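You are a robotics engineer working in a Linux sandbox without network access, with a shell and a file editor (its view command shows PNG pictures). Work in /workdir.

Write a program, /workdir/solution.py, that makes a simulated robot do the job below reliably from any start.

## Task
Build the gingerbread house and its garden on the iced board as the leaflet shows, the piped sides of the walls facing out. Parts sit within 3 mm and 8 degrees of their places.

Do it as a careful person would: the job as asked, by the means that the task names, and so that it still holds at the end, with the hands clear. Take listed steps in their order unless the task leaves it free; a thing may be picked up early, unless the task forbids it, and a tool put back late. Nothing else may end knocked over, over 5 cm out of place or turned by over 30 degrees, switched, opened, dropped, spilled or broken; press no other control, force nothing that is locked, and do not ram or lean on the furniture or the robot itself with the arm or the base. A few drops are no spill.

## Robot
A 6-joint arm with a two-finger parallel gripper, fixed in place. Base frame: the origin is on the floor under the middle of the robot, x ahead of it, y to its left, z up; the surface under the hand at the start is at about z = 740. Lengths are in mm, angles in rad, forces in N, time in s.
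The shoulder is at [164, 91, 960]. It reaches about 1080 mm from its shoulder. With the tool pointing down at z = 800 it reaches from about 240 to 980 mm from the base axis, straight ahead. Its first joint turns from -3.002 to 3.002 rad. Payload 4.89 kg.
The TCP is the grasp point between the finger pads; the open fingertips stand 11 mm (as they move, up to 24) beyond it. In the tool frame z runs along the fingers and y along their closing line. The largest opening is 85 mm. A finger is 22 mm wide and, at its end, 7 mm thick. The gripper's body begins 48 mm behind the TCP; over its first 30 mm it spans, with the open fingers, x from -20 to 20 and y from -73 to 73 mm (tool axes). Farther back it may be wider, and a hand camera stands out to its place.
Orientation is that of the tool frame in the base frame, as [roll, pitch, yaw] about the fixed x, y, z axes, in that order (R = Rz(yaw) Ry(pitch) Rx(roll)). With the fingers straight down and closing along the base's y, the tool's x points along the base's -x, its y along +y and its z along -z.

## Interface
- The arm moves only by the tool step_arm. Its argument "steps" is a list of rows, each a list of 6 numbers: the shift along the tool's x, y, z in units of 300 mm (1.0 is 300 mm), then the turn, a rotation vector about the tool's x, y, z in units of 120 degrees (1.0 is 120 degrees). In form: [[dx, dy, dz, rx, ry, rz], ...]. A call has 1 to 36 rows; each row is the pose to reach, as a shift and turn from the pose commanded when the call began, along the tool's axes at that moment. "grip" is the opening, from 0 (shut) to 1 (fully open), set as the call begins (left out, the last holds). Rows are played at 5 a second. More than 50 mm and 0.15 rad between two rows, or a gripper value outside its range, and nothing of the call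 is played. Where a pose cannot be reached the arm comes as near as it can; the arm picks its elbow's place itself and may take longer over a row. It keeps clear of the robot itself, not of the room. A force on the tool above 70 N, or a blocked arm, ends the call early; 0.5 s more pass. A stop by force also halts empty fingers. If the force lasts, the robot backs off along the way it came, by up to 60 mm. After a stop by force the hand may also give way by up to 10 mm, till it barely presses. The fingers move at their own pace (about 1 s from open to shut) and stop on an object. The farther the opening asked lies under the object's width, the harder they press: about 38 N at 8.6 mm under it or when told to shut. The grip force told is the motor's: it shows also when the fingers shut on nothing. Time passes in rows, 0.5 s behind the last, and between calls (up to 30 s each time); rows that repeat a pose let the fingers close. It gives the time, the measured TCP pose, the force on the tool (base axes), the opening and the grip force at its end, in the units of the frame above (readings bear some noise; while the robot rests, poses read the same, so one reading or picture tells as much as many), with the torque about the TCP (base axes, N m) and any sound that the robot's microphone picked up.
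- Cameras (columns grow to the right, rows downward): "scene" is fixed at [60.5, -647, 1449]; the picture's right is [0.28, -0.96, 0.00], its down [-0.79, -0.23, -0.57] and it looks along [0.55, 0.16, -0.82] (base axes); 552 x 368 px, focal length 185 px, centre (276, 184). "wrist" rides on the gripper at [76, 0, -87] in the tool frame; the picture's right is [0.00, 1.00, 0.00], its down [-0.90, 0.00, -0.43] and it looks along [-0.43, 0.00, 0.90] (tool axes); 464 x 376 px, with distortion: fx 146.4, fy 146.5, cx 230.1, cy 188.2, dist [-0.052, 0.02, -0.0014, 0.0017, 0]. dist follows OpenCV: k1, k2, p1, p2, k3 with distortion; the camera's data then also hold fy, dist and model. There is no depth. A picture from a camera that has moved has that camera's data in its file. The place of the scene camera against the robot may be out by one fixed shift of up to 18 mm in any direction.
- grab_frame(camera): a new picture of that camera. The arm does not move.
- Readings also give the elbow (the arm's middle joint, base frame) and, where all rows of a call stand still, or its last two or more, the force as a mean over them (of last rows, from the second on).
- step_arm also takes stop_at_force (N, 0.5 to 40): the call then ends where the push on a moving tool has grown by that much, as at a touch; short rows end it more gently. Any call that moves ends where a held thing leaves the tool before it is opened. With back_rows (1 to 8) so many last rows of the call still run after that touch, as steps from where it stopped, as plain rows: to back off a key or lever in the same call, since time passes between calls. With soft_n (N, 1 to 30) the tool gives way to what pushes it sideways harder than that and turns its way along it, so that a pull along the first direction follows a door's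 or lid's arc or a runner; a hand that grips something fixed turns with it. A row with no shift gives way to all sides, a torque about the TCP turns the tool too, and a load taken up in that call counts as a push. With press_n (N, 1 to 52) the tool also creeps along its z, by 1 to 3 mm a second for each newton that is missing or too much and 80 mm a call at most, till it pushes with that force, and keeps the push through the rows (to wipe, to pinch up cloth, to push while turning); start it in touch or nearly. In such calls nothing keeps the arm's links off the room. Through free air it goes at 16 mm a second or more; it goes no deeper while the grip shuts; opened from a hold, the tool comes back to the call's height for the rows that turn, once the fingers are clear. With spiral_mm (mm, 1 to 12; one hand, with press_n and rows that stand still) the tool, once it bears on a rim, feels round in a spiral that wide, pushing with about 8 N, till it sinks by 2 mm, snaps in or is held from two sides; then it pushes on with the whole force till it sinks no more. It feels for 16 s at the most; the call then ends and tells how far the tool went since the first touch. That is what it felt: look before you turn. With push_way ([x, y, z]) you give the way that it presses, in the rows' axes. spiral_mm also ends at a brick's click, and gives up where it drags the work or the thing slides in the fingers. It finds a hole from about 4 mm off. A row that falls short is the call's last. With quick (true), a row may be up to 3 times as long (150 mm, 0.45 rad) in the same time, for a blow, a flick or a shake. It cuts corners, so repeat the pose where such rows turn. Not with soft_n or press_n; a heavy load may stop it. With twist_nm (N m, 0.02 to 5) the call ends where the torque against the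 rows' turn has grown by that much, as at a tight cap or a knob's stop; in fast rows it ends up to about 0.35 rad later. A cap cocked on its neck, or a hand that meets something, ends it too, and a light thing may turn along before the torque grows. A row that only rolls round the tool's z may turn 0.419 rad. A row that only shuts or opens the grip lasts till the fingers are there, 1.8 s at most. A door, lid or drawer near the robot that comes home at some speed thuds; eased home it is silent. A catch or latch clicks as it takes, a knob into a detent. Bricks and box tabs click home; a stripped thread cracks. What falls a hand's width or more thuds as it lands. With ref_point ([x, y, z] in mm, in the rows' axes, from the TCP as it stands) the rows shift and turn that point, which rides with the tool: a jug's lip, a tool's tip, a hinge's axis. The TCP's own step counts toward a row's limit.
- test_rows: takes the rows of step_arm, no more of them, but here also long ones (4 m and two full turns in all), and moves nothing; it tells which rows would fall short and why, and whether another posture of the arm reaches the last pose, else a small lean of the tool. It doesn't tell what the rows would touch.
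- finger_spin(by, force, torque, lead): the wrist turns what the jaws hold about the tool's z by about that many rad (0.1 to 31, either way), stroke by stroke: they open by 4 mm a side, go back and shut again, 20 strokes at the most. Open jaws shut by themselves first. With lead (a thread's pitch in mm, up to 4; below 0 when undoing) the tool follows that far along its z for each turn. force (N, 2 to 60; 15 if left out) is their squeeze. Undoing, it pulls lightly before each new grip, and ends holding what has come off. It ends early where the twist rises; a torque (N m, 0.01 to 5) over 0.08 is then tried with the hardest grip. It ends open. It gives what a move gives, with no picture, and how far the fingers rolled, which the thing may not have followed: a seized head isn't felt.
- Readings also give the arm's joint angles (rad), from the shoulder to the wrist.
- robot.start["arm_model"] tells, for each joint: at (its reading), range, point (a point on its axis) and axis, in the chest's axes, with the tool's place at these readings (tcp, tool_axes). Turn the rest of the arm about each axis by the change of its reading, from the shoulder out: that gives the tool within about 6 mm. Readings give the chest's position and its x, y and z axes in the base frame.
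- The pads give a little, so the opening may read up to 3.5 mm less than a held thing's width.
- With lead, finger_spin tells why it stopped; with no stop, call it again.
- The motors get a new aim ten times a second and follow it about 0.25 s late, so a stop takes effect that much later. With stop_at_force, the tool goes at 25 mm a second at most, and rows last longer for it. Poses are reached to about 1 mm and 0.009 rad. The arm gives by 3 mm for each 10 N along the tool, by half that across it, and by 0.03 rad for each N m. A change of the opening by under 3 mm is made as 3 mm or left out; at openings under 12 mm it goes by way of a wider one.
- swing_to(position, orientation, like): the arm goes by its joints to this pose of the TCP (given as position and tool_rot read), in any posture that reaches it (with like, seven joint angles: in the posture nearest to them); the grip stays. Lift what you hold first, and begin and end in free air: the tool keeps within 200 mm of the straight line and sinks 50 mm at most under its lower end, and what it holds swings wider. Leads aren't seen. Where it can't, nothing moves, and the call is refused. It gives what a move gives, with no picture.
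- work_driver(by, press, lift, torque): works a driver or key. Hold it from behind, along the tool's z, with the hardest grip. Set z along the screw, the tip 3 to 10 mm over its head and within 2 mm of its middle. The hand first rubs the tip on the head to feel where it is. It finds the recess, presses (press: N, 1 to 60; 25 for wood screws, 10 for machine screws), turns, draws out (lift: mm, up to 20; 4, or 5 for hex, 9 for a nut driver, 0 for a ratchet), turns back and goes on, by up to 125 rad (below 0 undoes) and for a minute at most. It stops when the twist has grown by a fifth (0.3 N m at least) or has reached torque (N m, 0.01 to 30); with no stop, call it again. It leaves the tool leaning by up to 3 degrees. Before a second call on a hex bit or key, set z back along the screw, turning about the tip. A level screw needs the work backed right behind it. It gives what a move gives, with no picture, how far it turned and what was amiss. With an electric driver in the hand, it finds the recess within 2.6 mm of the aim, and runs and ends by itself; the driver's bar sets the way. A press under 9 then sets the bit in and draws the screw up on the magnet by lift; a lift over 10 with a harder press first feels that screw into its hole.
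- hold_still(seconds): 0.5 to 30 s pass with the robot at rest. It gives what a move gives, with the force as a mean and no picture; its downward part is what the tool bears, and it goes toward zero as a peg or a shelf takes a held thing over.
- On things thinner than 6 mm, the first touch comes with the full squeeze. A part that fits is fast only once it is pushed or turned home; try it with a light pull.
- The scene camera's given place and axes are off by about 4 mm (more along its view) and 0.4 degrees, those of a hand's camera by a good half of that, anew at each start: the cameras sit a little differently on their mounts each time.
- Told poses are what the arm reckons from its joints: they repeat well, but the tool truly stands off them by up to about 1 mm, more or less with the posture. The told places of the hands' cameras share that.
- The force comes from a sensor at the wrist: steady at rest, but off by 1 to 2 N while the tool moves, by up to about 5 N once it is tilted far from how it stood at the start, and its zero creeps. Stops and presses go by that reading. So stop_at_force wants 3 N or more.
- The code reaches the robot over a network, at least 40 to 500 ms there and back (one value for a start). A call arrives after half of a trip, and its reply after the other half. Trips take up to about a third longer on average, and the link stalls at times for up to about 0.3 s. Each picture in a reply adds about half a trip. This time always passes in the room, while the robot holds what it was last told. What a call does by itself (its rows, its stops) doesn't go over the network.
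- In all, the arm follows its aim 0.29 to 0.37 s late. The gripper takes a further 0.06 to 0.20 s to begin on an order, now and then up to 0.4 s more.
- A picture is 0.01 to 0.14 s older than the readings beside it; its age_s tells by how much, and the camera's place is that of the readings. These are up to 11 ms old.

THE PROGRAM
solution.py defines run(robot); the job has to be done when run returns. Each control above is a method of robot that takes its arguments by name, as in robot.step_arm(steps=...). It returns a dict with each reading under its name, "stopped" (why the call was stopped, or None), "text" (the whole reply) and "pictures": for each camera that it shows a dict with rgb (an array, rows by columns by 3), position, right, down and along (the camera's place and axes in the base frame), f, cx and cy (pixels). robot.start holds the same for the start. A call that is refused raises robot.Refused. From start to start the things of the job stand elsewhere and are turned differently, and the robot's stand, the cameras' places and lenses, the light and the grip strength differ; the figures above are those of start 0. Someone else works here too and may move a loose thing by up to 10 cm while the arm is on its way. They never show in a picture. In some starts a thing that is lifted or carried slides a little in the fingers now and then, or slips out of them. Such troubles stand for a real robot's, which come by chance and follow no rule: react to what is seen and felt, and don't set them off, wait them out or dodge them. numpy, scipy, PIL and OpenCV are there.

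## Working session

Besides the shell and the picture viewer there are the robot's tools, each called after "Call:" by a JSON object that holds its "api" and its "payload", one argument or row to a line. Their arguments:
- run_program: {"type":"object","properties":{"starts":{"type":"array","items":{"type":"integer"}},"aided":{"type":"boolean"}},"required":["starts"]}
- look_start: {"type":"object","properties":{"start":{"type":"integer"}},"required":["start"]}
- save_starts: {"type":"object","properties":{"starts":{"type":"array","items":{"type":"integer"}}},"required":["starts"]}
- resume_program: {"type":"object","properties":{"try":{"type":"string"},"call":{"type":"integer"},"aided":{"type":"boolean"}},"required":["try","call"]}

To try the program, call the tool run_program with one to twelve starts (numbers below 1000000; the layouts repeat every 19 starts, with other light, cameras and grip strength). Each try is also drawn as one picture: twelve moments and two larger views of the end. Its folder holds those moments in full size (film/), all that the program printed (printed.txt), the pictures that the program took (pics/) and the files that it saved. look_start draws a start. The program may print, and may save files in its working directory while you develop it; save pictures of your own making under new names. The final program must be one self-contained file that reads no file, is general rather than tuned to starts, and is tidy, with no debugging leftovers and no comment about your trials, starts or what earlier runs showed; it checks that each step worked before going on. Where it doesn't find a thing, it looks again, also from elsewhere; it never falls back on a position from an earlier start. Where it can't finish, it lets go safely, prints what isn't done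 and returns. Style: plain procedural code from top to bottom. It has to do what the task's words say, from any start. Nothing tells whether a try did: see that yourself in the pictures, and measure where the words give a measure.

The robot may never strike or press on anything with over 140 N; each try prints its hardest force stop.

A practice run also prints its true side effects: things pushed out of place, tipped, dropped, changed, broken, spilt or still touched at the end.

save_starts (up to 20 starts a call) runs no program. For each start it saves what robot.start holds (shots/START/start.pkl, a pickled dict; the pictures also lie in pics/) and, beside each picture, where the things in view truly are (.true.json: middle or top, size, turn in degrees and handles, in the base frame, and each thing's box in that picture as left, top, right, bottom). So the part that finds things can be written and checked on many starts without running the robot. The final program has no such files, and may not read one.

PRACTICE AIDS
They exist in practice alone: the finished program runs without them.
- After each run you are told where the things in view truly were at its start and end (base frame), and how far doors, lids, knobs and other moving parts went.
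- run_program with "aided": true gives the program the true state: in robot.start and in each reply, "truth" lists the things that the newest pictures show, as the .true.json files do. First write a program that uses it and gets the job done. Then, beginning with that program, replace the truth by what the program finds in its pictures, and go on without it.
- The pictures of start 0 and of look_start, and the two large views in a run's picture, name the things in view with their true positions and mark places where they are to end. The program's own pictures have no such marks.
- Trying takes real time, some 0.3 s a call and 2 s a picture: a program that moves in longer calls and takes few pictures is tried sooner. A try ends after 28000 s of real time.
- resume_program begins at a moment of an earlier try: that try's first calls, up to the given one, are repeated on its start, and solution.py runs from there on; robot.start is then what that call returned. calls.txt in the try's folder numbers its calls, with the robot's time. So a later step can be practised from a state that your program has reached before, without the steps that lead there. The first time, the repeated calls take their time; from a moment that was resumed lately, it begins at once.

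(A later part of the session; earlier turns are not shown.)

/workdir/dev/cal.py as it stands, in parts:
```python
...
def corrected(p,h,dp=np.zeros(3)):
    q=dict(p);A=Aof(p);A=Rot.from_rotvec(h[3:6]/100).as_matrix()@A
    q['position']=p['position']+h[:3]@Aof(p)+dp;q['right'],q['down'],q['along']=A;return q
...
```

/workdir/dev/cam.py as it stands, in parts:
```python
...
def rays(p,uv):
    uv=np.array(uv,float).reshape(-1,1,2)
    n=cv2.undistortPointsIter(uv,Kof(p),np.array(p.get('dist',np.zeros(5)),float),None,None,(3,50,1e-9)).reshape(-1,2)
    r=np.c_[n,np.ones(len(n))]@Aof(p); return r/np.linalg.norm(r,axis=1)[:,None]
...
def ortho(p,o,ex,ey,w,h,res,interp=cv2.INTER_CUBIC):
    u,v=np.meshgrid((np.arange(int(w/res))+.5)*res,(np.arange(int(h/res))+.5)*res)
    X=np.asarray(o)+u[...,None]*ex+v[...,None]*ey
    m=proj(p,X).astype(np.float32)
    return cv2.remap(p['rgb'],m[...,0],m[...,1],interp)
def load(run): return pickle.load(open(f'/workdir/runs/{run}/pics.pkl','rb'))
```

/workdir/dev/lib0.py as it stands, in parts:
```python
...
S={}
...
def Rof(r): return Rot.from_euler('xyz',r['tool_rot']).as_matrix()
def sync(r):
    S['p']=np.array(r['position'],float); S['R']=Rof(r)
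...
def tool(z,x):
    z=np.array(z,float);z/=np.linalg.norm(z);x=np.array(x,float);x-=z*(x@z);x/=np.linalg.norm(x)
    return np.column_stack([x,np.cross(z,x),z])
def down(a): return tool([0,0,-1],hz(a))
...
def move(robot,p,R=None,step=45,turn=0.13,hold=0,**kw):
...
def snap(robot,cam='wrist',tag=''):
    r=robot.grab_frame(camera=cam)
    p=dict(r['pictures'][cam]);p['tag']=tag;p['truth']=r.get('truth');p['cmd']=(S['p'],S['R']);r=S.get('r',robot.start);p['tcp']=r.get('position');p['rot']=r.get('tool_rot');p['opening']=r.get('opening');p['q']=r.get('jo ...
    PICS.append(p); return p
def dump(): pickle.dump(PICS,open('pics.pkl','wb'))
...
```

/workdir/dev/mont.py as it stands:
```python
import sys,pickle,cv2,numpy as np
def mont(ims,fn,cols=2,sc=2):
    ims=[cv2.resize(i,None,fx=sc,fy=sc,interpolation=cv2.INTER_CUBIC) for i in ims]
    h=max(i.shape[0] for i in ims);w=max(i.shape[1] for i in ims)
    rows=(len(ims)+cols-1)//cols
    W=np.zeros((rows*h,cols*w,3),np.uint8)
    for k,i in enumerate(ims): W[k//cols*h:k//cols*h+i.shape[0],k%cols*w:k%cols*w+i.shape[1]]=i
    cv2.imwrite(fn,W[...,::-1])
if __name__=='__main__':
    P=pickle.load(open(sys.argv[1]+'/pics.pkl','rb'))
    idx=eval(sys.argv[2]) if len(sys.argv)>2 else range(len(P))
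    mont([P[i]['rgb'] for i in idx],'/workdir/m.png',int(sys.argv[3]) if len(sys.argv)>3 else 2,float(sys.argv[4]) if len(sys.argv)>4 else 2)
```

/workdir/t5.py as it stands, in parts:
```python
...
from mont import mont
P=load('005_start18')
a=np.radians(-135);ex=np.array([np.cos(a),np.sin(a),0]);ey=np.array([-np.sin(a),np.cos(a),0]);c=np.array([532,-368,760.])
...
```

Call:
{"api": "run_program", "payload": {
  "starts": [18]
}}

```text
start 18: the program ran to its end; ended at 51 s after 35 calls; force stops 0; side effects: none; picture: runs/007_start18/film.png
truly, at the start (base frame, mm): iced board middle [532.0, -368.0, 750.0], turned -135.0 degrees; biscuit door middle [685.0, -168.0, 769.0], turned -131.0 degrees; ridge biscuit middle [214.0, -561.0, 762.0], turned -135.0 degrees; biscuit chimney middle [645.0, -157.0, 771.0], turned 96.0 degrees; iced snowman middle [359.0, -487.0, 775.0], turned -135.0 degrees; biscuit wall middle [828.0, -88.0, 777.0], turned -131.0 degrees; doorway gable middle [870.0, -131.0, 789.0], turned -131.0 degrees; roof biscuit middle [673.0, -10.0, 764.0], turned 33.0 degrees; forked tree half middle [781.0, -233.0, 779.0], turned -131.0 degrees; pointed tree half middle [736.0, -193.0, 784.0], turned -131.0 degrees; gingerbread man middle [727.0, -119.0, 778.0], turned -131.0 degrees; biscuit fence middle [793.0, -44.0, 763.0], turned -131.0 degrees; pink lollipop middle [558.0, -80.0, 754.0], turned 179.0 degrees; biscuit wall middle [288.0, -635.0, 777.0], turned -135.0 degrees; window gable middle [334.0, -674.0, 789.0], turned -135.0 degrees; roof biscuit middle [114.0, -541.0, 764.0], turned -102.0 degrees
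truly, at the end (base frame, mm): iced board middle [532.0, -368.0, 750.0], turned -135.0 degrees; biscuit door middle [685.0, -168.0, 769.0], turned -131.0 degrees; ridge biscuit middle [214.0, -561.0, 762.0], turned -135.0 degrees; biscuit chimney middle [645.0, -157.0, 771.0], turned 96.0 degrees; iced snowman middle [359.0, -487.0, 775.0], turned -135.0 degrees; biscuit wall middle [828.0, -88.0, 777.0], turned -131.0 degrees; doorway gable middle [870.0, -131.0, 789.0], turned -131.0 degrees; roof biscuit middle [673.0, -10.0, 764.0], turned 33.0 degrees; forked tree half middle [781.0, -233.0, 779.0], turned -131.0 degrees; pointed tree half middle [736.0, -193.0, 784.0], turned -131.0 degrees; gingerbread man middle [727.0, -119.0, 778.0], turned -131.0 degrees; biscuit fence middle [793.0, -44.0, 763.0], turned -131.0 degrees; pink lollipop middle [558.0, -80.0, 754.0], turned 179.0 degrees; biscuit wall middle [288.0, -635.0, 777.0], turned -135.0 degrees; window gable middle [334.0, -674.0, 789.0], turned -135.0 degrees; roof biscuit middle [114.0, -541.0, 764.0], turned -102.0 degrees
short [ 193.6 -540.4  880.7] [204.1, -534.7, 883.1]
```

```bash
cd /workdir; cat > t8.py <<'E'
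import sys;sys.path.insert(0,'dev')
from cal import *
from mont import mont
P=[corrected(p,np.array([0.13,-1.25,-3.81,0.44,0.03,-0.19])) for p in load('007_start18')]
def hz(a): return np.array([np.cos(np.radians(a)),np.sin(np.radians(a)),0.])
UP=np.array([0,0,1.])
def face(p,o,ex,ey,w,h,res=0.2):
    im=ortho(p,o-ex*w/2-ey*3+UP*(744+h),ex,-UP,w,h,res).copy()
    im=np.clip(im*1.5,0,255).astype(np.uint8)
    ov=im.copy()
    for x in range(-70,71,10):
        u=int((x+w/2)/res);cv2.line(ov,(u,0),(u,9999),(0,255,255));cv2.putText(im,str(x),(u+2,10),0,.35,(255,255,0))
    for z in range(0,100,10):
        v=int((h-z)/res);cv2.line(ov,(0,v),(9999,v),(0,255,255));cv2.putText(im,str(z),(0,v-2),0,.35,(255,255,0))
    return cv2.addWeighted(im,.75,ov,.25,0)
g=np.array([288,-557,0.]);ex=hz(-135);ey=hz(-45)
G=lambda x,y:g+ex*x+ey*y
A=[face(P[0],G(55,-50),ex,ey,140,45),face(P[1],G(-35,0),ex,ey,60,75),face(P[2],G(-100,0),ex,ey,50,75),face(P[3],G(55,55),ex,ey,140,75),face(P[4],G(-85,55),ex,ey,70,90),face(P[5],G(50,115),ex,ey,140,95),face(P[6],G(-85,115),ex,ey,70,80)]
ex=hz(-131);ey=hz(-41);g=np.array([870,-131,0.])+ex*50-ey*115
A+=[face(P[7],G(-65,0),ex,ey,100,45),face(P[8],G(100,0),ex,ey,40,60),face(P[9],G(-50,115),ex,ey,140,95)]
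W=np.zeros((1350,1800,3),np.uint8)
for i,(x,y) in zip([5,9,6,3,4,1,2,0,7,8],[(0,0),(710,0),(1420,0),(0,490),(710,490),(1070,490),(1380,490),(0,950),(710,950),(1220,950)]):
    W[y:y+A[i].shape[0],x:x+A[i].shape[1]]=A[i]
cv2.imwrite('m.png',W[:1260,:,::-1])
mont([p['rgb'][20:220,112:352] for p in P[10:]],'m1.png',3,2.5)
E
python3 t8.py
```

```text
(no output)
```

View /workdir/m.png

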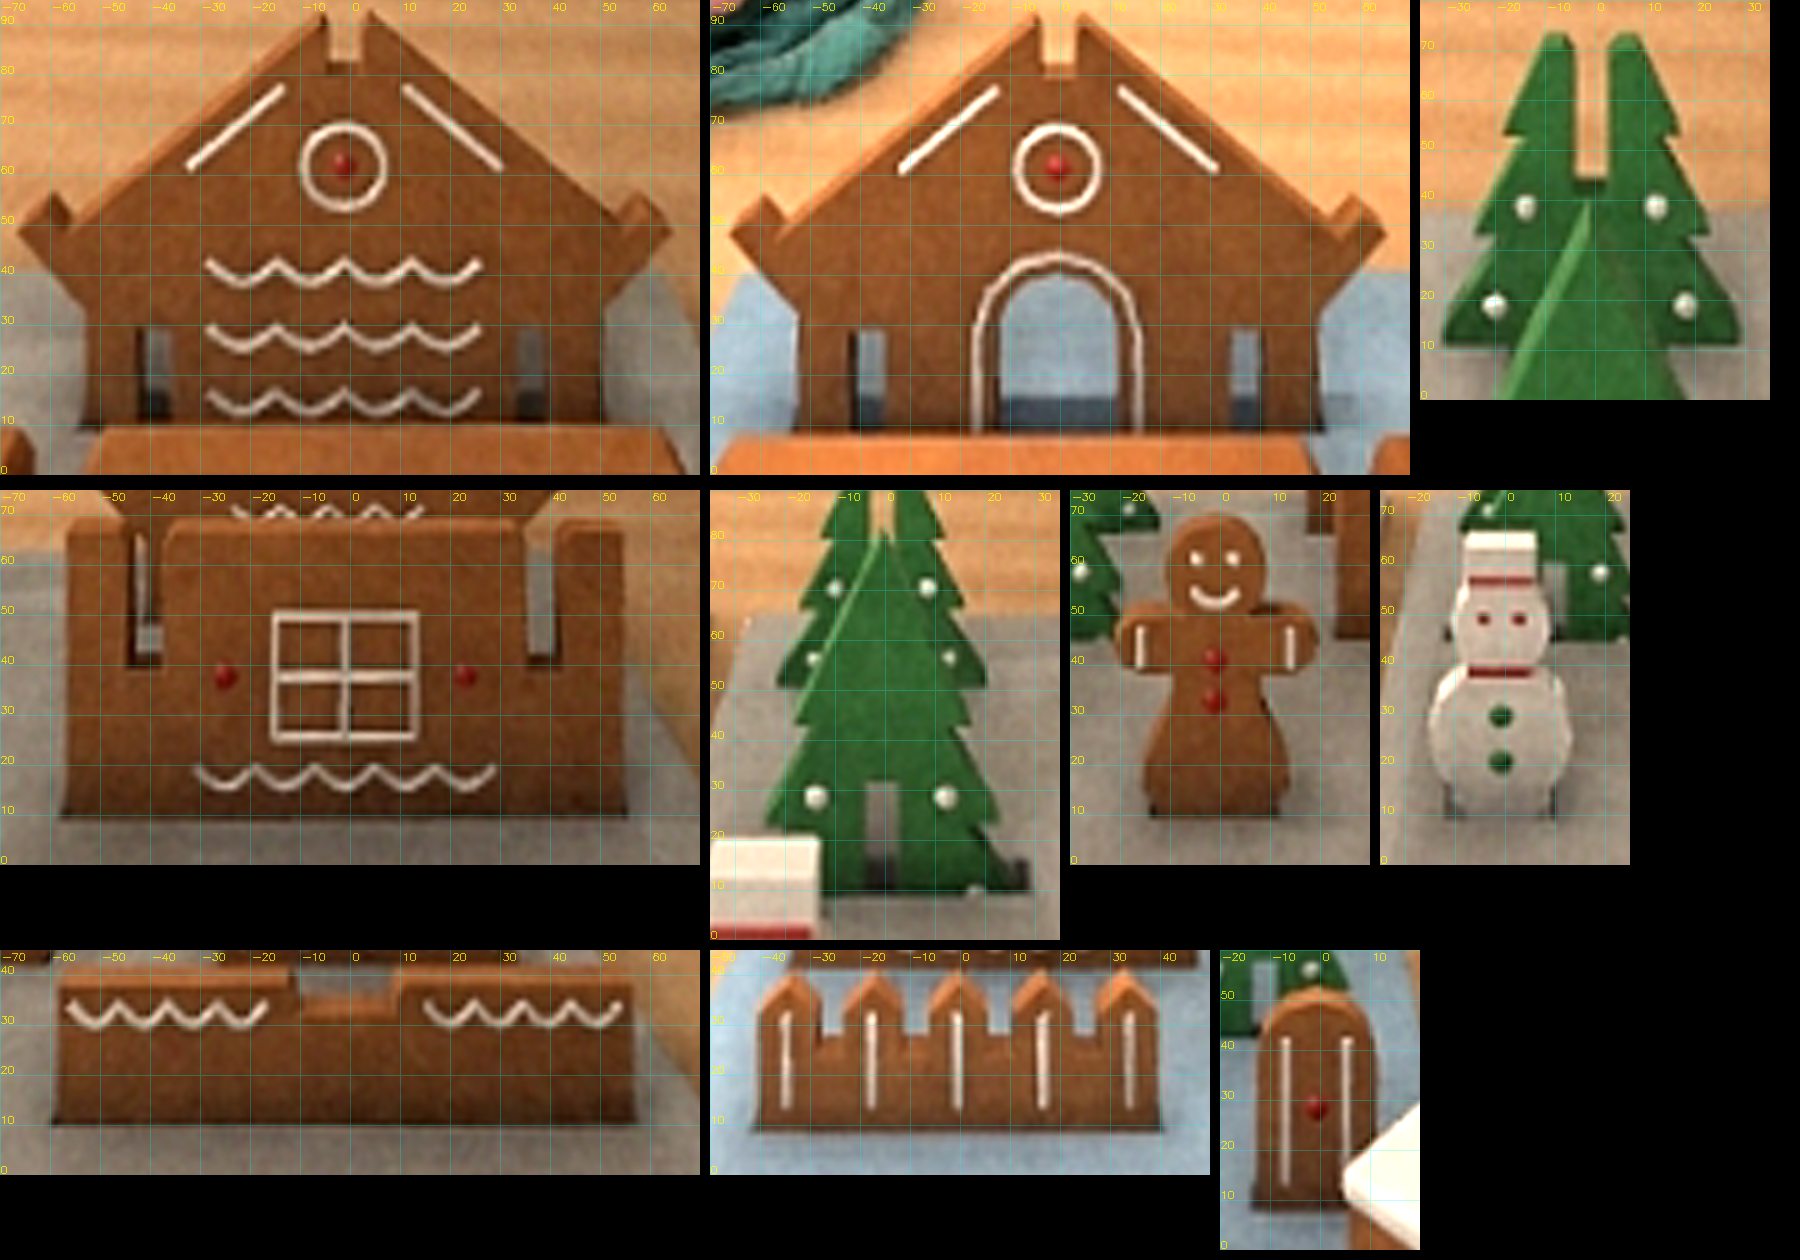

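View /workdir/m1.png

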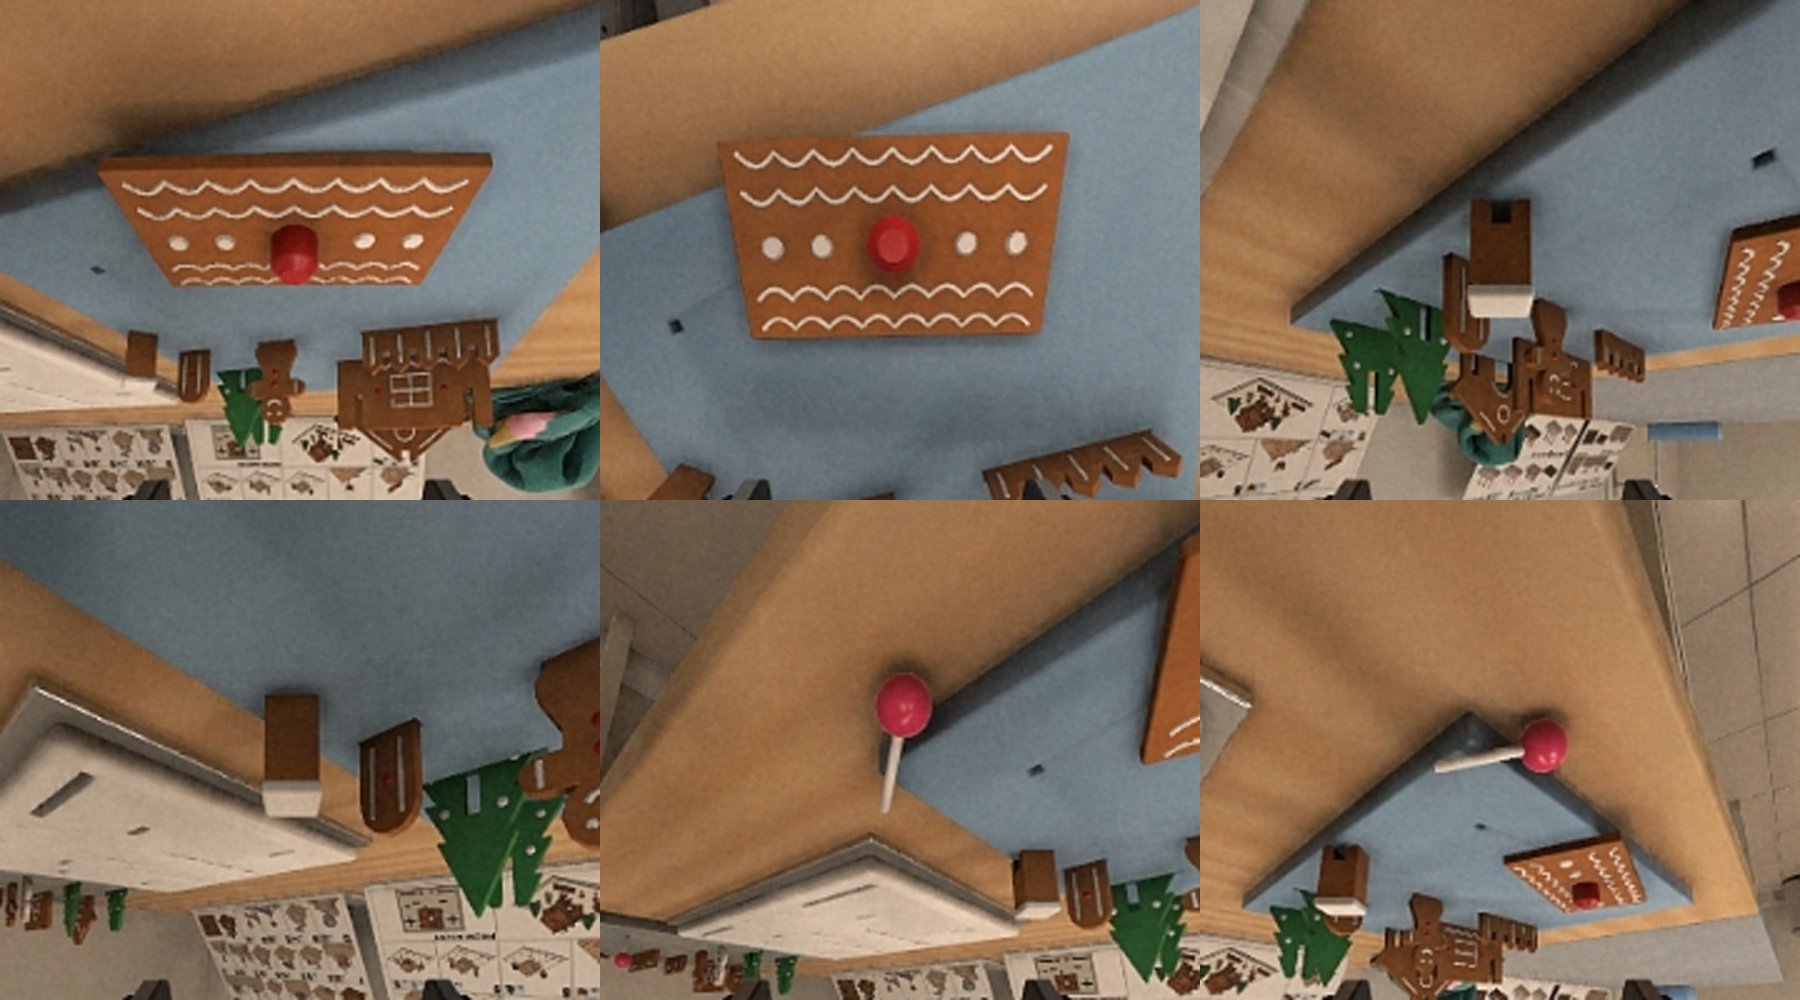

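```bash
cd /workdir
python3 - <<'E'
from PIL import Image
Image.open('shots/18/pics/000_scene.png').crop((0,0,380,120)).resize((1520,480),Image.BICUBIC).save('m.png')
E
```

```text
(no output)
```

View /workdir/m.png

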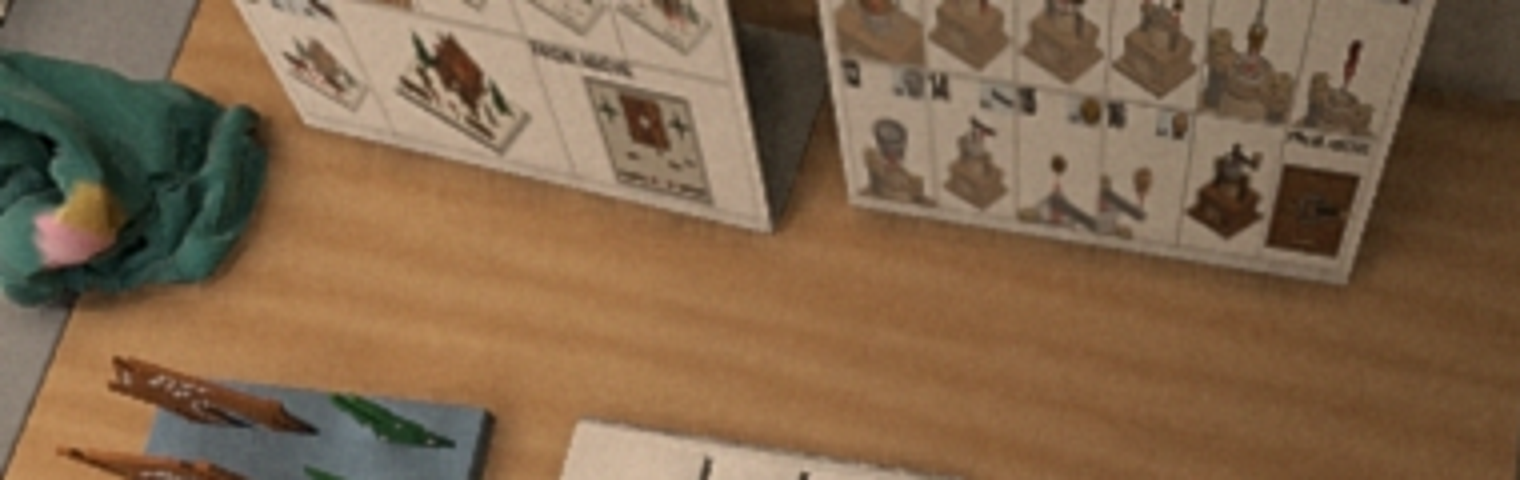

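```bash
cd /workdir; python3 - <<'E'
import sys;sys.path.insert(0,'dev')
from cam import *
p=pickle.load(open('shots/18/start.pkl','rb'))['pictures']['scene']
for uv in [(304/4,123/4),(772/4,233/4),(577/4,421/4)]:
    r=rays(p,uv)[0];print(p['position']+r*(742-p['position'][2])/r[2])
E
cat > dev/e6.py <<'E'
def run(robot):
    p=robot.start['pictures']['scene']
    sync(robot.start)
    def bp(u,v):
        r=p['along']+p['right']*(u-p['cx'])/p['f']+p['down']*(v-p['cy'])/p['f']
        return p['position']+r*(742-p['position'][2])/r[2]
    BL,BR=bp(76,30.7),bp(193,58.2)
    ex=BR-BL;ex/=np.linalg.norm(ex);h=np.cross(UP,ex);ey=-UP*np.cos(rad(29.7))-h*np.sin(rad(29.7));n=np.cross(ex,ey)
    TL=BR-ex*402-ey*300
    r=move(robot,[550,-400,1060],down(np.radians(135)))
    a=np.radians(14)
    R=tool(n*np.cos(a)-ey*np.sin(a),ey)
    def go(u,v,d):
        cam=TL+ex*u+ey*v-n*d
        r=move(robot,cam-R@CAM,R,hold=2)
    go(280,80,220)
    for u,v in [(280,75),(350,75),(345,160),(170,250),(130,170)]:
        go(u,v,105); snap(robot,tag=(TL,ex,ey))
    go(200,100,250)
    dump()
E
cat dev/lib0.py dev/e6.py > solution.py
```

```text
[1093.07726391 -291.37937186  742.        ]
[ 780.75260618 -559.54293347  742.        ]
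[ 727.33626171 -347.2731164   742.        ]
```

Call:
{"api": "run_program", "payload": {
  "starts": [18]
}}

```text
start 18: the program ran to its end; ended at 16 s after 13 calls; force stops 0; side effects: none; picture: runs/008_start18/film.png
truly, at the start (base frame, mm): iced board middle [532.0, -368.0, 750.0], turned -135.0 degrees; biscuit door middle [685.0, -168.0, 769.0], turned -131.0 degrees; ridge biscuit middle [214.0, -561.0, 762.0], turned -135.0 degrees; biscuit chimney middle [645.0, -157.0, 771.0], turned 96.0 degrees; iced snowman middle [359.0, -487.0, 775.0], turned -135.0 degrees; biscuit wall middle [828.0, -88.0, 777.0], turned -131.0 degrees; doorway gable middle [870.0, -131.0, 789.0], turned -131.0 degrees; roof biscuit middle [673.0, -10.0, 764.0], turned 33.0 degrees; forked tree half middle [781.0, -233.0, 779.0], turned -131.0 degrees; pointed tree half middle [736.0, -193.0, 784.0], turned -131.0 degrees; gingerbread man middle [727.0, -119.0, 778.0], turned -131.0 degrees; biscuit fence middle [793.0, -44.0, 763.0], turned -131.0 degrees; pink lollipop middle [558.0, -80.0, 754.0], turned 179.0 degrees; biscuit wall middle [288.0, -635.0, 777.0], turned -135.0 degrees; window gable middle [334.0, -674.0, 789.0], turned -135.0 degrees; roof biscuit middle [114.0, -541.0, 764.0], turned -102.0 degrees
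truly, at the end (base frame, mm): iced board middle [532.0, -368.0, 750.0], turned -135.0 degrees; biscuit door middle [685.0, -168.0, 769.0], turned -131.0 degrees; ridge biscuit middle [214.0, -561.0, 762.0], turned -135.0 degrees; biscuit chimney middle [645.0, -157.0, 771.0], turned 96.0 degrees; iced snowman middle [359.0, -487.0, 775.0], turned -135.0 degrees; biscuit wall middle [828.0, -88.0, 777.0], turned -131.0 degrees; doorway gable middle [870.0, -131.0, 789.0], turned -131.0 degrees; roof biscuit middle [673.0, -10.0, 764.0], turned 33.0 degrees; forked tree half middle [781.0, -232.0, 779.0], turned -131.0 degrees; pointed tree half middle [736.0, -193.0, 784.0], turned -131.0 degrees; gingerbread man middle [727.0, -119.0, 778.0], turned -131.0 degrees; biscuit fence middle [793.0, -44.0, 763.0], turned -131.0 degrees; pink lollipop middle [558.0, -80.0, 754.0], turned 178.0 degrees; biscuit wall middle [288.0, -635.0, 777.0], turned -135.0 degrees; window gable middle [334.0, -674.0, 789.0], turned -135.0 degrees; roof biscuit middle [114.0, -541.0, 764.0], turned -102.0 degrees
short [ 981.6 -437.3  887.1] [981.2, -438.3, 893.0]
short [1037.8 -441.3  956.6] [1026.3, -438.7, 937.3]
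```

```bash
cd /workdir; python3 - <<'E'
import sys;sys.path.insert(0,'dev')
from cam import *
from mont import mont
P=load('008_start18');ims=[]
for p in P:
    TL,ex,ey=p['tag'];c=p['position']-TL;u,v=c@ex,c@ey
    ims.append(np.clip(ortho(p,TL+ex*(u-60)+ey*(v-50),ex,ey,120,90,0.2)*1.4,0,255).astype(np.uint8))
mont(ims,'m.png',3,1)
E
```

```text
(no output)
```

View /workdir/m.png

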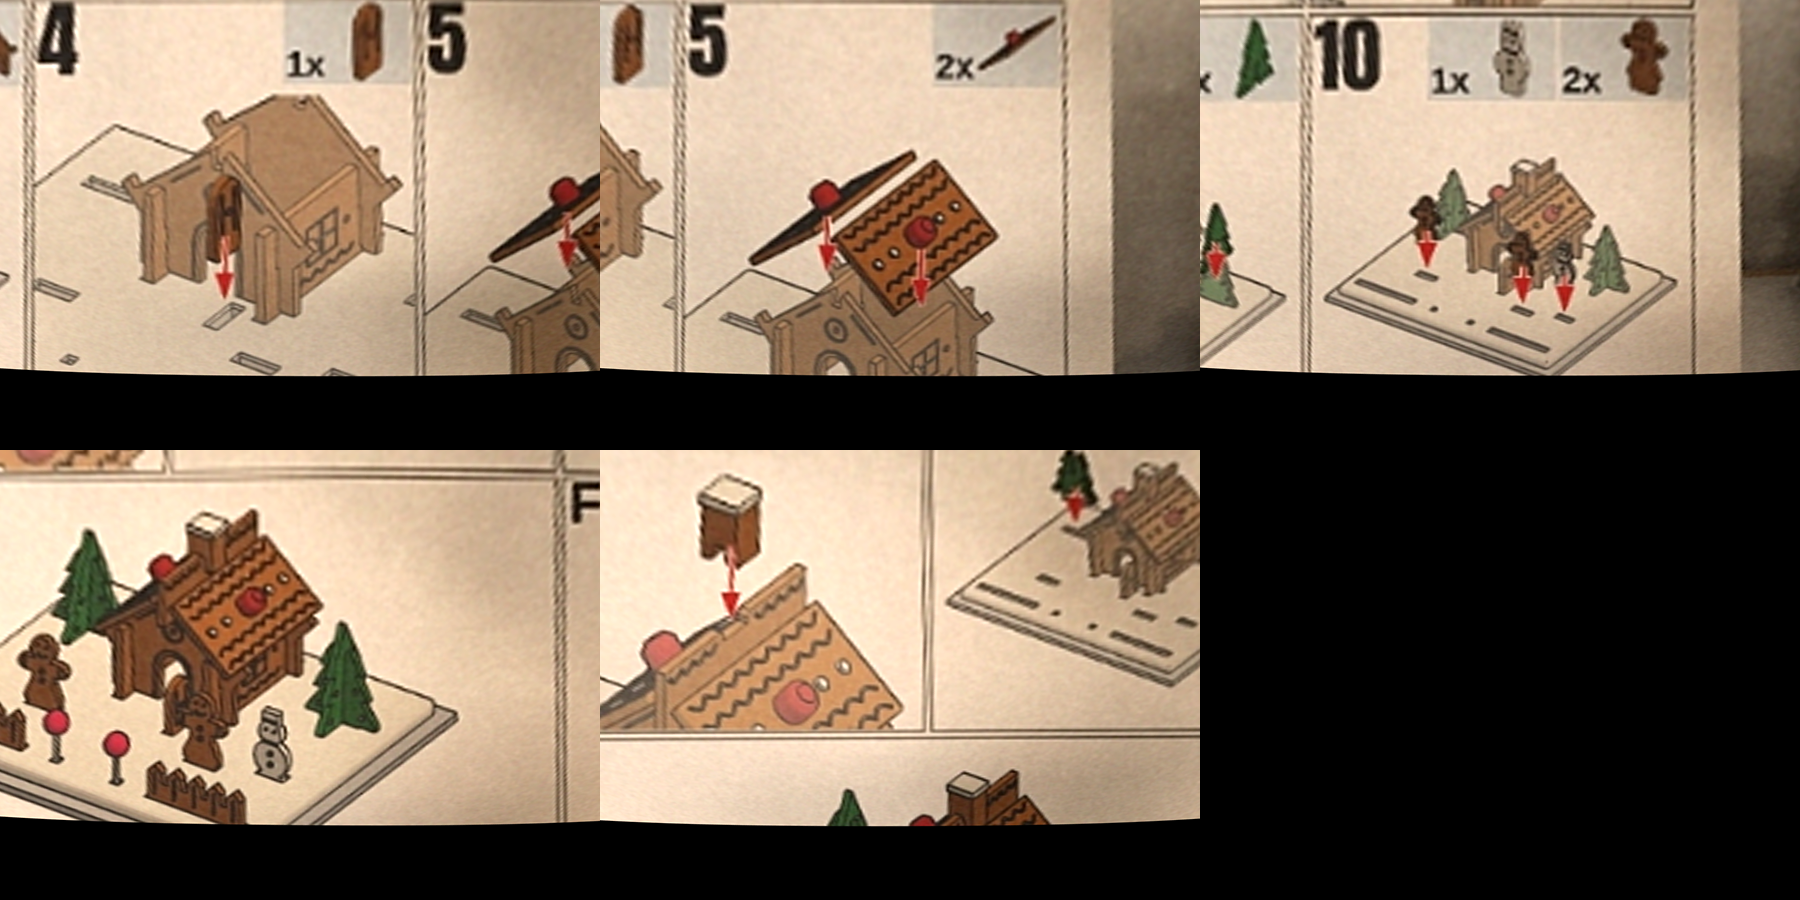

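```bash
cd /workdir
python3 - <<'E'
import sys;sys.path.insert(0,'dev')
from cal import *
from mont import mont
P=[corrected(p,np.array([0.13,-1.25,-3.81,0.44,0.03,-0.19])) for p in load('005_start18')]
def hz(a): return np.array([np.cos(np.radians(a)),np.sin(np.radians(a)),0.])
ims=[]
for p,g,a in [(P[9],np.array([288,-557,754.]),-135),(P[5],np.array([870,-131,754.])+hz(-131)*50-hz(-41)*115,-131)]:
    ex=hz(a);ey=hz(a+90)
    im=ortho(p,g-ex*170+ey*180,ex,-ey,340,360,0.4).copy()
    for x in range(-160,161,20):
        cv2.line(im,(int((x+170)/.4),0),(int((x+170)/.4),900),(255,0,0)) if abs(x)==120 else 0;cv2.putText(im,str(x),(int((x+170)/.4)-12,22),0,.35,(255,0,0))
    for y in range(-160,161,20):
        cv2.line(im,(0,int((180-y)/.4)),(10 if abs(y)!=140 else 900,int((180-y)/.4)),(255,0,0));cv2.putText(im,str(y),(12,int((180-y)/.4)+4),0,.35,(255,0,0))
    ims.append(im)
mont(ims,'m.png',2,1)
E
```

```text
(no output)
```

View /workdir/m.png

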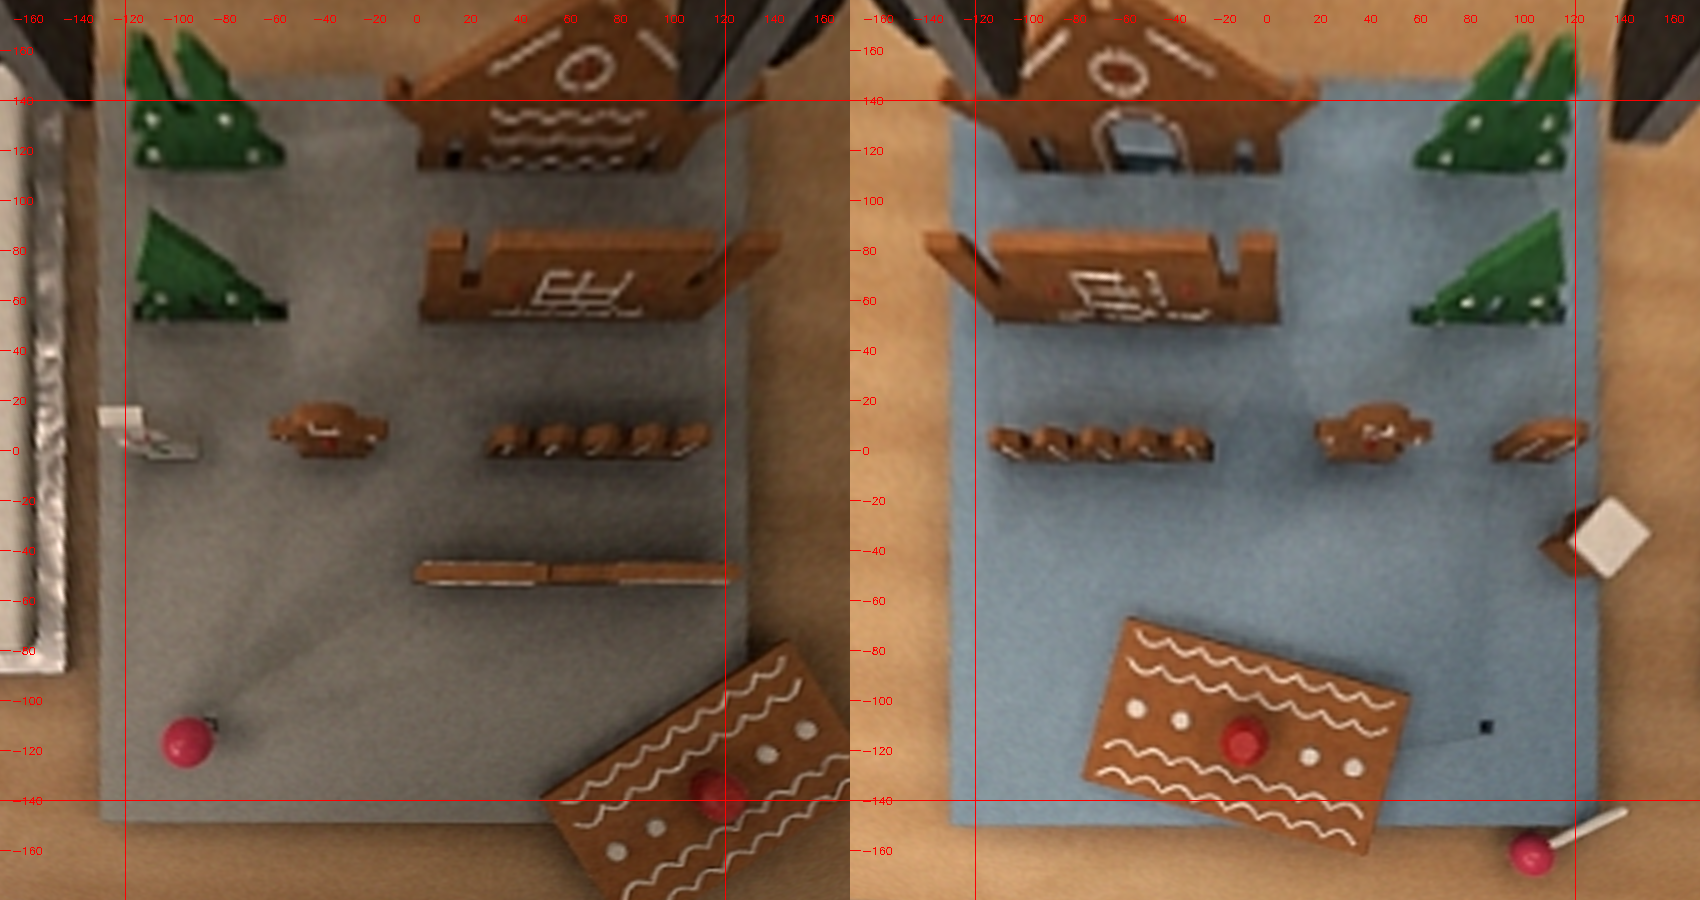

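```bash
cd /workdir
cat > dev/e7.py <<'E'
def settle(robot,p,R,n=3):
    p=np.array(p,float)
    r=move(robot,p,R,hold=1)
    for k in range(n):
        e=p-r['position'];w=Rot.from_matrix(R@Rof(r).T).as_rotvec()
        print('  err',e.round(1),(w*1000).round(0),r['force'])
        if np.linalg.norm(e)<.15 and np.linalg.norm(w)<.0015: break
        r=move(robot,S['p']+e,Rot.from_rotvec(w).as_matrix()@S['R'],hold=1)
    return r
def rel(robot,d,**kw):
    r=move(robot,S['p']+d,**kw);print('  rel',d,r['position'],r['tool_rot'],r['force'],r['torque'],r['opening'],r['finger_force'],r.get('sound'));return r
def run(robot):
    sync(robot.start)
    b=np.array([532.3,-367.1,0.]);ba=rad(-134.73)
    B=lambda x,y,z:b+hz(ba)*x+hz(ba+np.pi/2)*y+UP*z
    ga=rad(-135);g=np.array([288,-557,0.])+hz(ga)*-.7
    G=lambda x,y,z:g+hz(ga)*x+hz(ga+np.pi/2)*y+UP*z
    move(robot,G(55,55,950),down(ga),grip=.3)
    settle(robot,G(55,55,850),down(ga));snap(robot)
    settle(robot,G(55,55,810),down(ga));snap(robot)
    rel(robot,0*UP,grip=0,hold=3);snap(robot)
    rel(robot,15*UP,step=5,hold=1);snap(robot)
    rel(robot,100*UP,step=30,hold=1);snap(robot)
    move(robot,B(38,50,925),down(ba+np.pi/2),step=35)
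    settle(robot,B(38,50,829),down(ba+np.pi/2));snap(robot)
    for k in range(8): rel(robot,-2*UP,hold=2)
    snap(robot)
    for d in ([1,0,0],[-1,0,0],[0,1,0],[0,-1,0]):
        rel(robot,UP*2+hz(ba)*d[0]+hz(ba+np.pi/2)*d[1],hold=2);rel(robot,-UP*2-hz(ba)*d[0]-hz(ba+np.pi/2)*d[1],hold=2)
    rel(robot,0*UP,grip=.3,hold=3);snap(robot)
    rel(robot,60*UP,step=20,hold=1);snap(robot)
    print(S['r']['text'])
    dump()
E
cat dev/lib0.py dev/e7.py > solution.py
```

```text
(no output)
```

Call:
{"api": "run_program", "payload": {
  "starts": [18],
  "aided": true
}}

```text
start 18: the program ran to its end; ended at 58 s after 45 calls; force stops 0; side effects: none; picture: runs/009_start18/film.png
truly, at the start (base frame, mm): iced board middle [532.0, -368.0, 750.0], turned -135.0 degrees; biscuit door middle [685.0, -168.0, 769.0], turned -131.0 degrees; ridge biscuit middle [214.0, -561.0, 762.0], turned -135.0 degrees; biscuit chimney middle [645.0, -157.0, 771.0], turned 96.0 degrees; iced snowman middle [359.0, -487.0, 775.0], turned -135.0 degrees; biscuit wall middle [828.0, -88.0, 777.0], turned -131.0 degrees; doorway gable middle [870.0, -131.0, 789.0], turned -131.0 degrees; roof biscuit middle [673.0, -10.0, 764.0], turned 33.0 degrees; forked tree half middle [781.0, -233.0, 779.0], turned -131.0 degrees; pointed tree half middle [736.0, -193.0, 784.0], turned -131.0 degrees; gingerbread man middle [727.0, -119.0, 778.0], turned -131.0 degrees; biscuit fence middle [793.0, -44.0, 763.0], turned -131.0 degrees; pink lollipop middle [558.0, -80.0, 754.0], turned 179.0 degrees; biscuit wall middle [288.0, -635.0, 777.0], turned -135.0 degrees; window gable middle [334.0, -674.0, 789.0], turned -135.0 degrees; roof biscuit middle [114.0,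 -541.0, 764.0], turned -102.0 degrees
truly, at the end (base frame, mm): iced board middle [532.0, -368.0, 750.0], turned -135.0 degrees; biscuit door middle [685.0, -168.0, 769.0], turned -131.0 degrees; ridge biscuit middle [214.0, -561.0, 762.0], turned -135.0 degrees; biscuit chimney middle [645.0, -157.0, 771.0], turned 96.0 degrees; iced snowman middle [359.0, -487.0, 775.0], turned -135.0 degrees; roof biscuit middle [673.0, -10.0, 764.0], turned 33.0 degrees; forked tree half middle [781.0, -233.0, 779.0], turned -131.0 degrees; pointed tree half middle [736.0, -193.0, 784.0], turned -131.0 degrees; gingerbread man middle [727.0, -119.0, 778.0], turned -131.0 degrees; biscuit fence middle [793.0, -44.0, 763.0], turned -131.0 degrees; pink lollipop middle [558.0, -80.0, 754.0], turned 179.0 degrees; biscuit wall middle [541.0, -430.0, 783.0], turned -45.0 degrees; window gable middle [334.0, -674.0, 789.0], turned -135.0 degrees; roof biscuit middle [114.0, -541.0, 764.0], turned -102.0 degrees; forked tree half middle [430.0, -579.0, 779.0], turned -135.0 degrees; pointed tree half middle [387.0, -536.0, 784.0], turned -135.0 degrees
, -0.78] [0.1, 0.7, 0.4] [-0.12, 0.02, 0.02] 5.3 34.0 None
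  rel [-0. -0. -2.] [541.0, -429.1, 822.7] [3.134, -0.002, -0.78] [0.5, 0.7, 0.0] [-0.13, 0.04, 0.01] 5.3 33.4 None
  rel [-0. -0. -2.] [541.3, -429.1, 820.8] [3.134, -0.002, -0.78] [-0.4, 0.8, 0.2] [-0.12, -0.06, 0.01] 5.3 34.0 None
  rel [-0. -0. -2.] [541.2, -429.3, 819.0] [3.134, -0.002, -0.78] [-0.2, 0.1, -0.2] [-0.01, -0.02, 0.01] 5.3 33.4 None
  rel [-0. -0. -2.] [541.3, -429.2, 816.5] [3.134, -0.002, -0.78] [0.2, 0.0, -0.1] [0.0, 0.02, 0.01] 5.3 33.6 None
  rel [-0. -0. -2.] [541.4, -429.4, 816.1] [3.136, 0.002, -0.78] [0.8, 0.2, 3.2] [0.0, 0.14, 0.02] 5.3 33.5 None
  rel [-0. -0. -2.] [541.3, -429.3, 816.0] [3.136, 0.002, -0.78] [0.1, 1.3, 7.7] [0.03, 0.15, 0.02] 5.3 34.3 None
  rel [-0.70376678 -0.71043108  2.        ] [541.3, -429.3, 816.1] [3.136, 0.002, -0.78] [0.6, 0.5, 3.9] [0.02, 0.14, 0.01] 5.3 33.6 None
  rel [ 0.70376678  0.71043108 -2.        ] [541.3, -429.4, 816.0] [3.136, 0.002, -0.78] [0.2, 1.4, 7.9] [0.03, 0.19, 0.01] 5.3 33.1 None
  rel [0.70376678 0.71043108 2.        ] [541.8, -428.8, 816.2] [3.133, 0.002, -0.778] [-0.2, -0.3, 3.6] [-0.12, 0.18, 0.07] 5.3 33.6 None
  rel [-0.70376678 -0.71043108 -2.        ] [541.7, -428.9, 816.0] [3.135, 0.002, -0.78] [0.0, 1.3, 8.2] [0.0, 0.18, 0.05] 5.3 33.9 None
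  rel [ 0.71043108 -0.70376678  2.        ] [542.1, -429.1, 816.1] [3.135, 0.002, -0.78] [-0.6, 1.5, 4.4] [-0.04, 0.13, 0.02] 5.3 33.7 None
  rel [-0.71043108  0.70376678 -2.        ] [542.1, -429.2, 816.0] [3.136, 0.002, -0.78] [-0.1, 1.5, 8.4] [-0.01, 0.15, 0.02] 5.3 34.0 None
  rel [-0.71043108  0.70376678  2.        ] [541.2, -429.0, 816.2] [3.136, -0.001, -0.78] [1.8, 0.0, 3.6] [-0.1, 0.07, 0.0] 5.3 33.4 None
  rel [ 0.71043108 -0.70376678 -2.        ] [541.3, -429.1, 815.9] [3.136, 0.002, -0.78] [-0.5, 1.2, 7.5] [0.01, 0.03, 0.01] 5.3 33.7 None
  rel [0. 0. 0.] [541.3, -429.0, 816.3] [3.136, 0.0, -0.78] [-0.4, 1.1, 0.7] [-0.16, -0.05, 0.01] 26.0 0.1 None
  rel [ 0.  0. 60.] [541.5, -428.8, 873.0] [3.136, 0.0, -0.78] [0.7, 1.3, -0.1] [-0.19, 0.09, -0.02] 26.0 0.1 None
time_s: 57.5
position: [541.5, -428.8, 873.0]
tool_rot: [3.136, 0.0, -0.78]
force: [0.7, 1.3, -0.1]
torque: [-0.19, 0.09, -0.02]
opening: 26.0
finger_force: 0.1
joint angles: [-0.935, 0.503, 0.0, 1.656, 2.161, 1.576, 2.988]
elbow: [186.9, -159.9, 1333.0]
joints allow a turn about the tool's z of: [0.0, -5.934]
chest position: [0.0, 0.1, 960.2]
chest axes: [[1.0, 0.0, 0.0], [0.0, 1.0, 0.0], [0.0, 0.0, 1.0]]
```

```bash
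cd /workdir; head -20 runs/009_start18/printed.txt; python3 - <<'E'
import sys;sys.path.insert(0,'dev')
from cam import *
from mont import mont
P=load('009_start18')
mont([p['rgb'][70:290,150:314] for p in P[:8]],'m.png',4,2.8)
E
```

```text
  err [-0.1 -0.4  0.5] [-2.  1.  2.] [0.6, -0.2, -0.3]
  err [-0.1 -0.4  0.3] [-0.  3.  2.] [0.1, -0.1, -0.2]
  err [ 0.6  0.4 -0.8] [-0.  3.  2.] [0.9, 0.2, -0.9]
  err [ 0.1 -0.6 -0.2] [-0.  5.  2.] [1.1, 0.5, 0.4]
  err [-0.2 -0.5  0.8] [-5. -2.  2.] [1.0, 0.8, 0.5]
  err [-0.1  0.7 -0.4] [ 2. -7. -7.] [1.1, 0.4, -0.3]
  rel [0. 0. 0.] [288.0, -634.1, 810.3] [-3.139, 0.003, -2.358] [1.0, -0.1, -0.5] [0.02, 0.13, 0.0] 5.3 33.6 None
  rel [ 0.  0. 15.] [287.7, -633.9, 825.1] [-3.139, 0.002, -2.358] [-0.1, 0.7, 0.3] [-0.1, -0.03, -0.02] 5.3 33.5 None
  rel [  0.   0. 100.] [288.4, -634.1, 924.5] [-3.139, 0.003, -2.358] [-0.3, 0.7, -1.2] [-0.08, -0.06, -0.02] 5.3 33.4 None
  err [0.2 0.  0.2] [-1.  1. -1.] [0.8, 1.1, 0.3]
  err [0.2 0.  0. ] [-1.  1. -1.] [0.7, 1.0, 0.2]
  err [0.2 0.  0. ] [-1.  1. -1.] [0.7, 1.1, 0.1]
  rel [-0. -0. -2.] [541.1, -429.0, 826.8] [3.136, -0.002, -0.78] [0.6, 0.9, 0.2] [-0.14, 0.08, 0.01] 5.3 33.9 None
  rel [-0. -0. -2.] [541.1, -429.0, 825.0] [3.134, -0.002, -0.78] [0.1, 0.7, 0.4] [-0.12, 0.02, 0.02] 5.3 34.0 None
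  rel [-0. -0. -2.] [541.0, -429.1, 822.7] [3.134, -0.002, -0.78] [0.5, 0.7, 0.0] [-0.13, 0.04, 0.01] 5.3 33.4 None
  rel [-0. -0. -2.] [541.3, -429.1, 820.8] [3.134, -0.002, -0.78] [-0.4, 0.8, 0.2] [-0.12, -0.06, 0.01] 5.3 34.0 None
  rel [-0. -0. -2.] [541.2, -429.3, 819.0] [3.134, -0.002, -0.78] [-0.2, 0.1, -0.2] [-0.01, -0.02, 0.01] 5.3 33.4 None
  rel [-0. -0. -2.] [541.3, -429.2, 816.5] [3.134, -0.002, -0.78] [0.2, 0.0, -0.1] [0.0, 0.02, 0.01] 5.3 33.6 None
  rel [-0. -0. -2.] [541.4, -429.4, 816.1] [3.136, 0.002, -0.78] [0.8, 0.2, 3.2] [0.0, 0.14, 0.02] 5.3 33.5 None
  rel [-0. -0. -2.] [541.3, -429.3, 816.0] [3.136, 0.002, -0.78] [0.1, 1.3, 7.7] [0.03, 0.15, 0.02] 5.3 34.3 None
```

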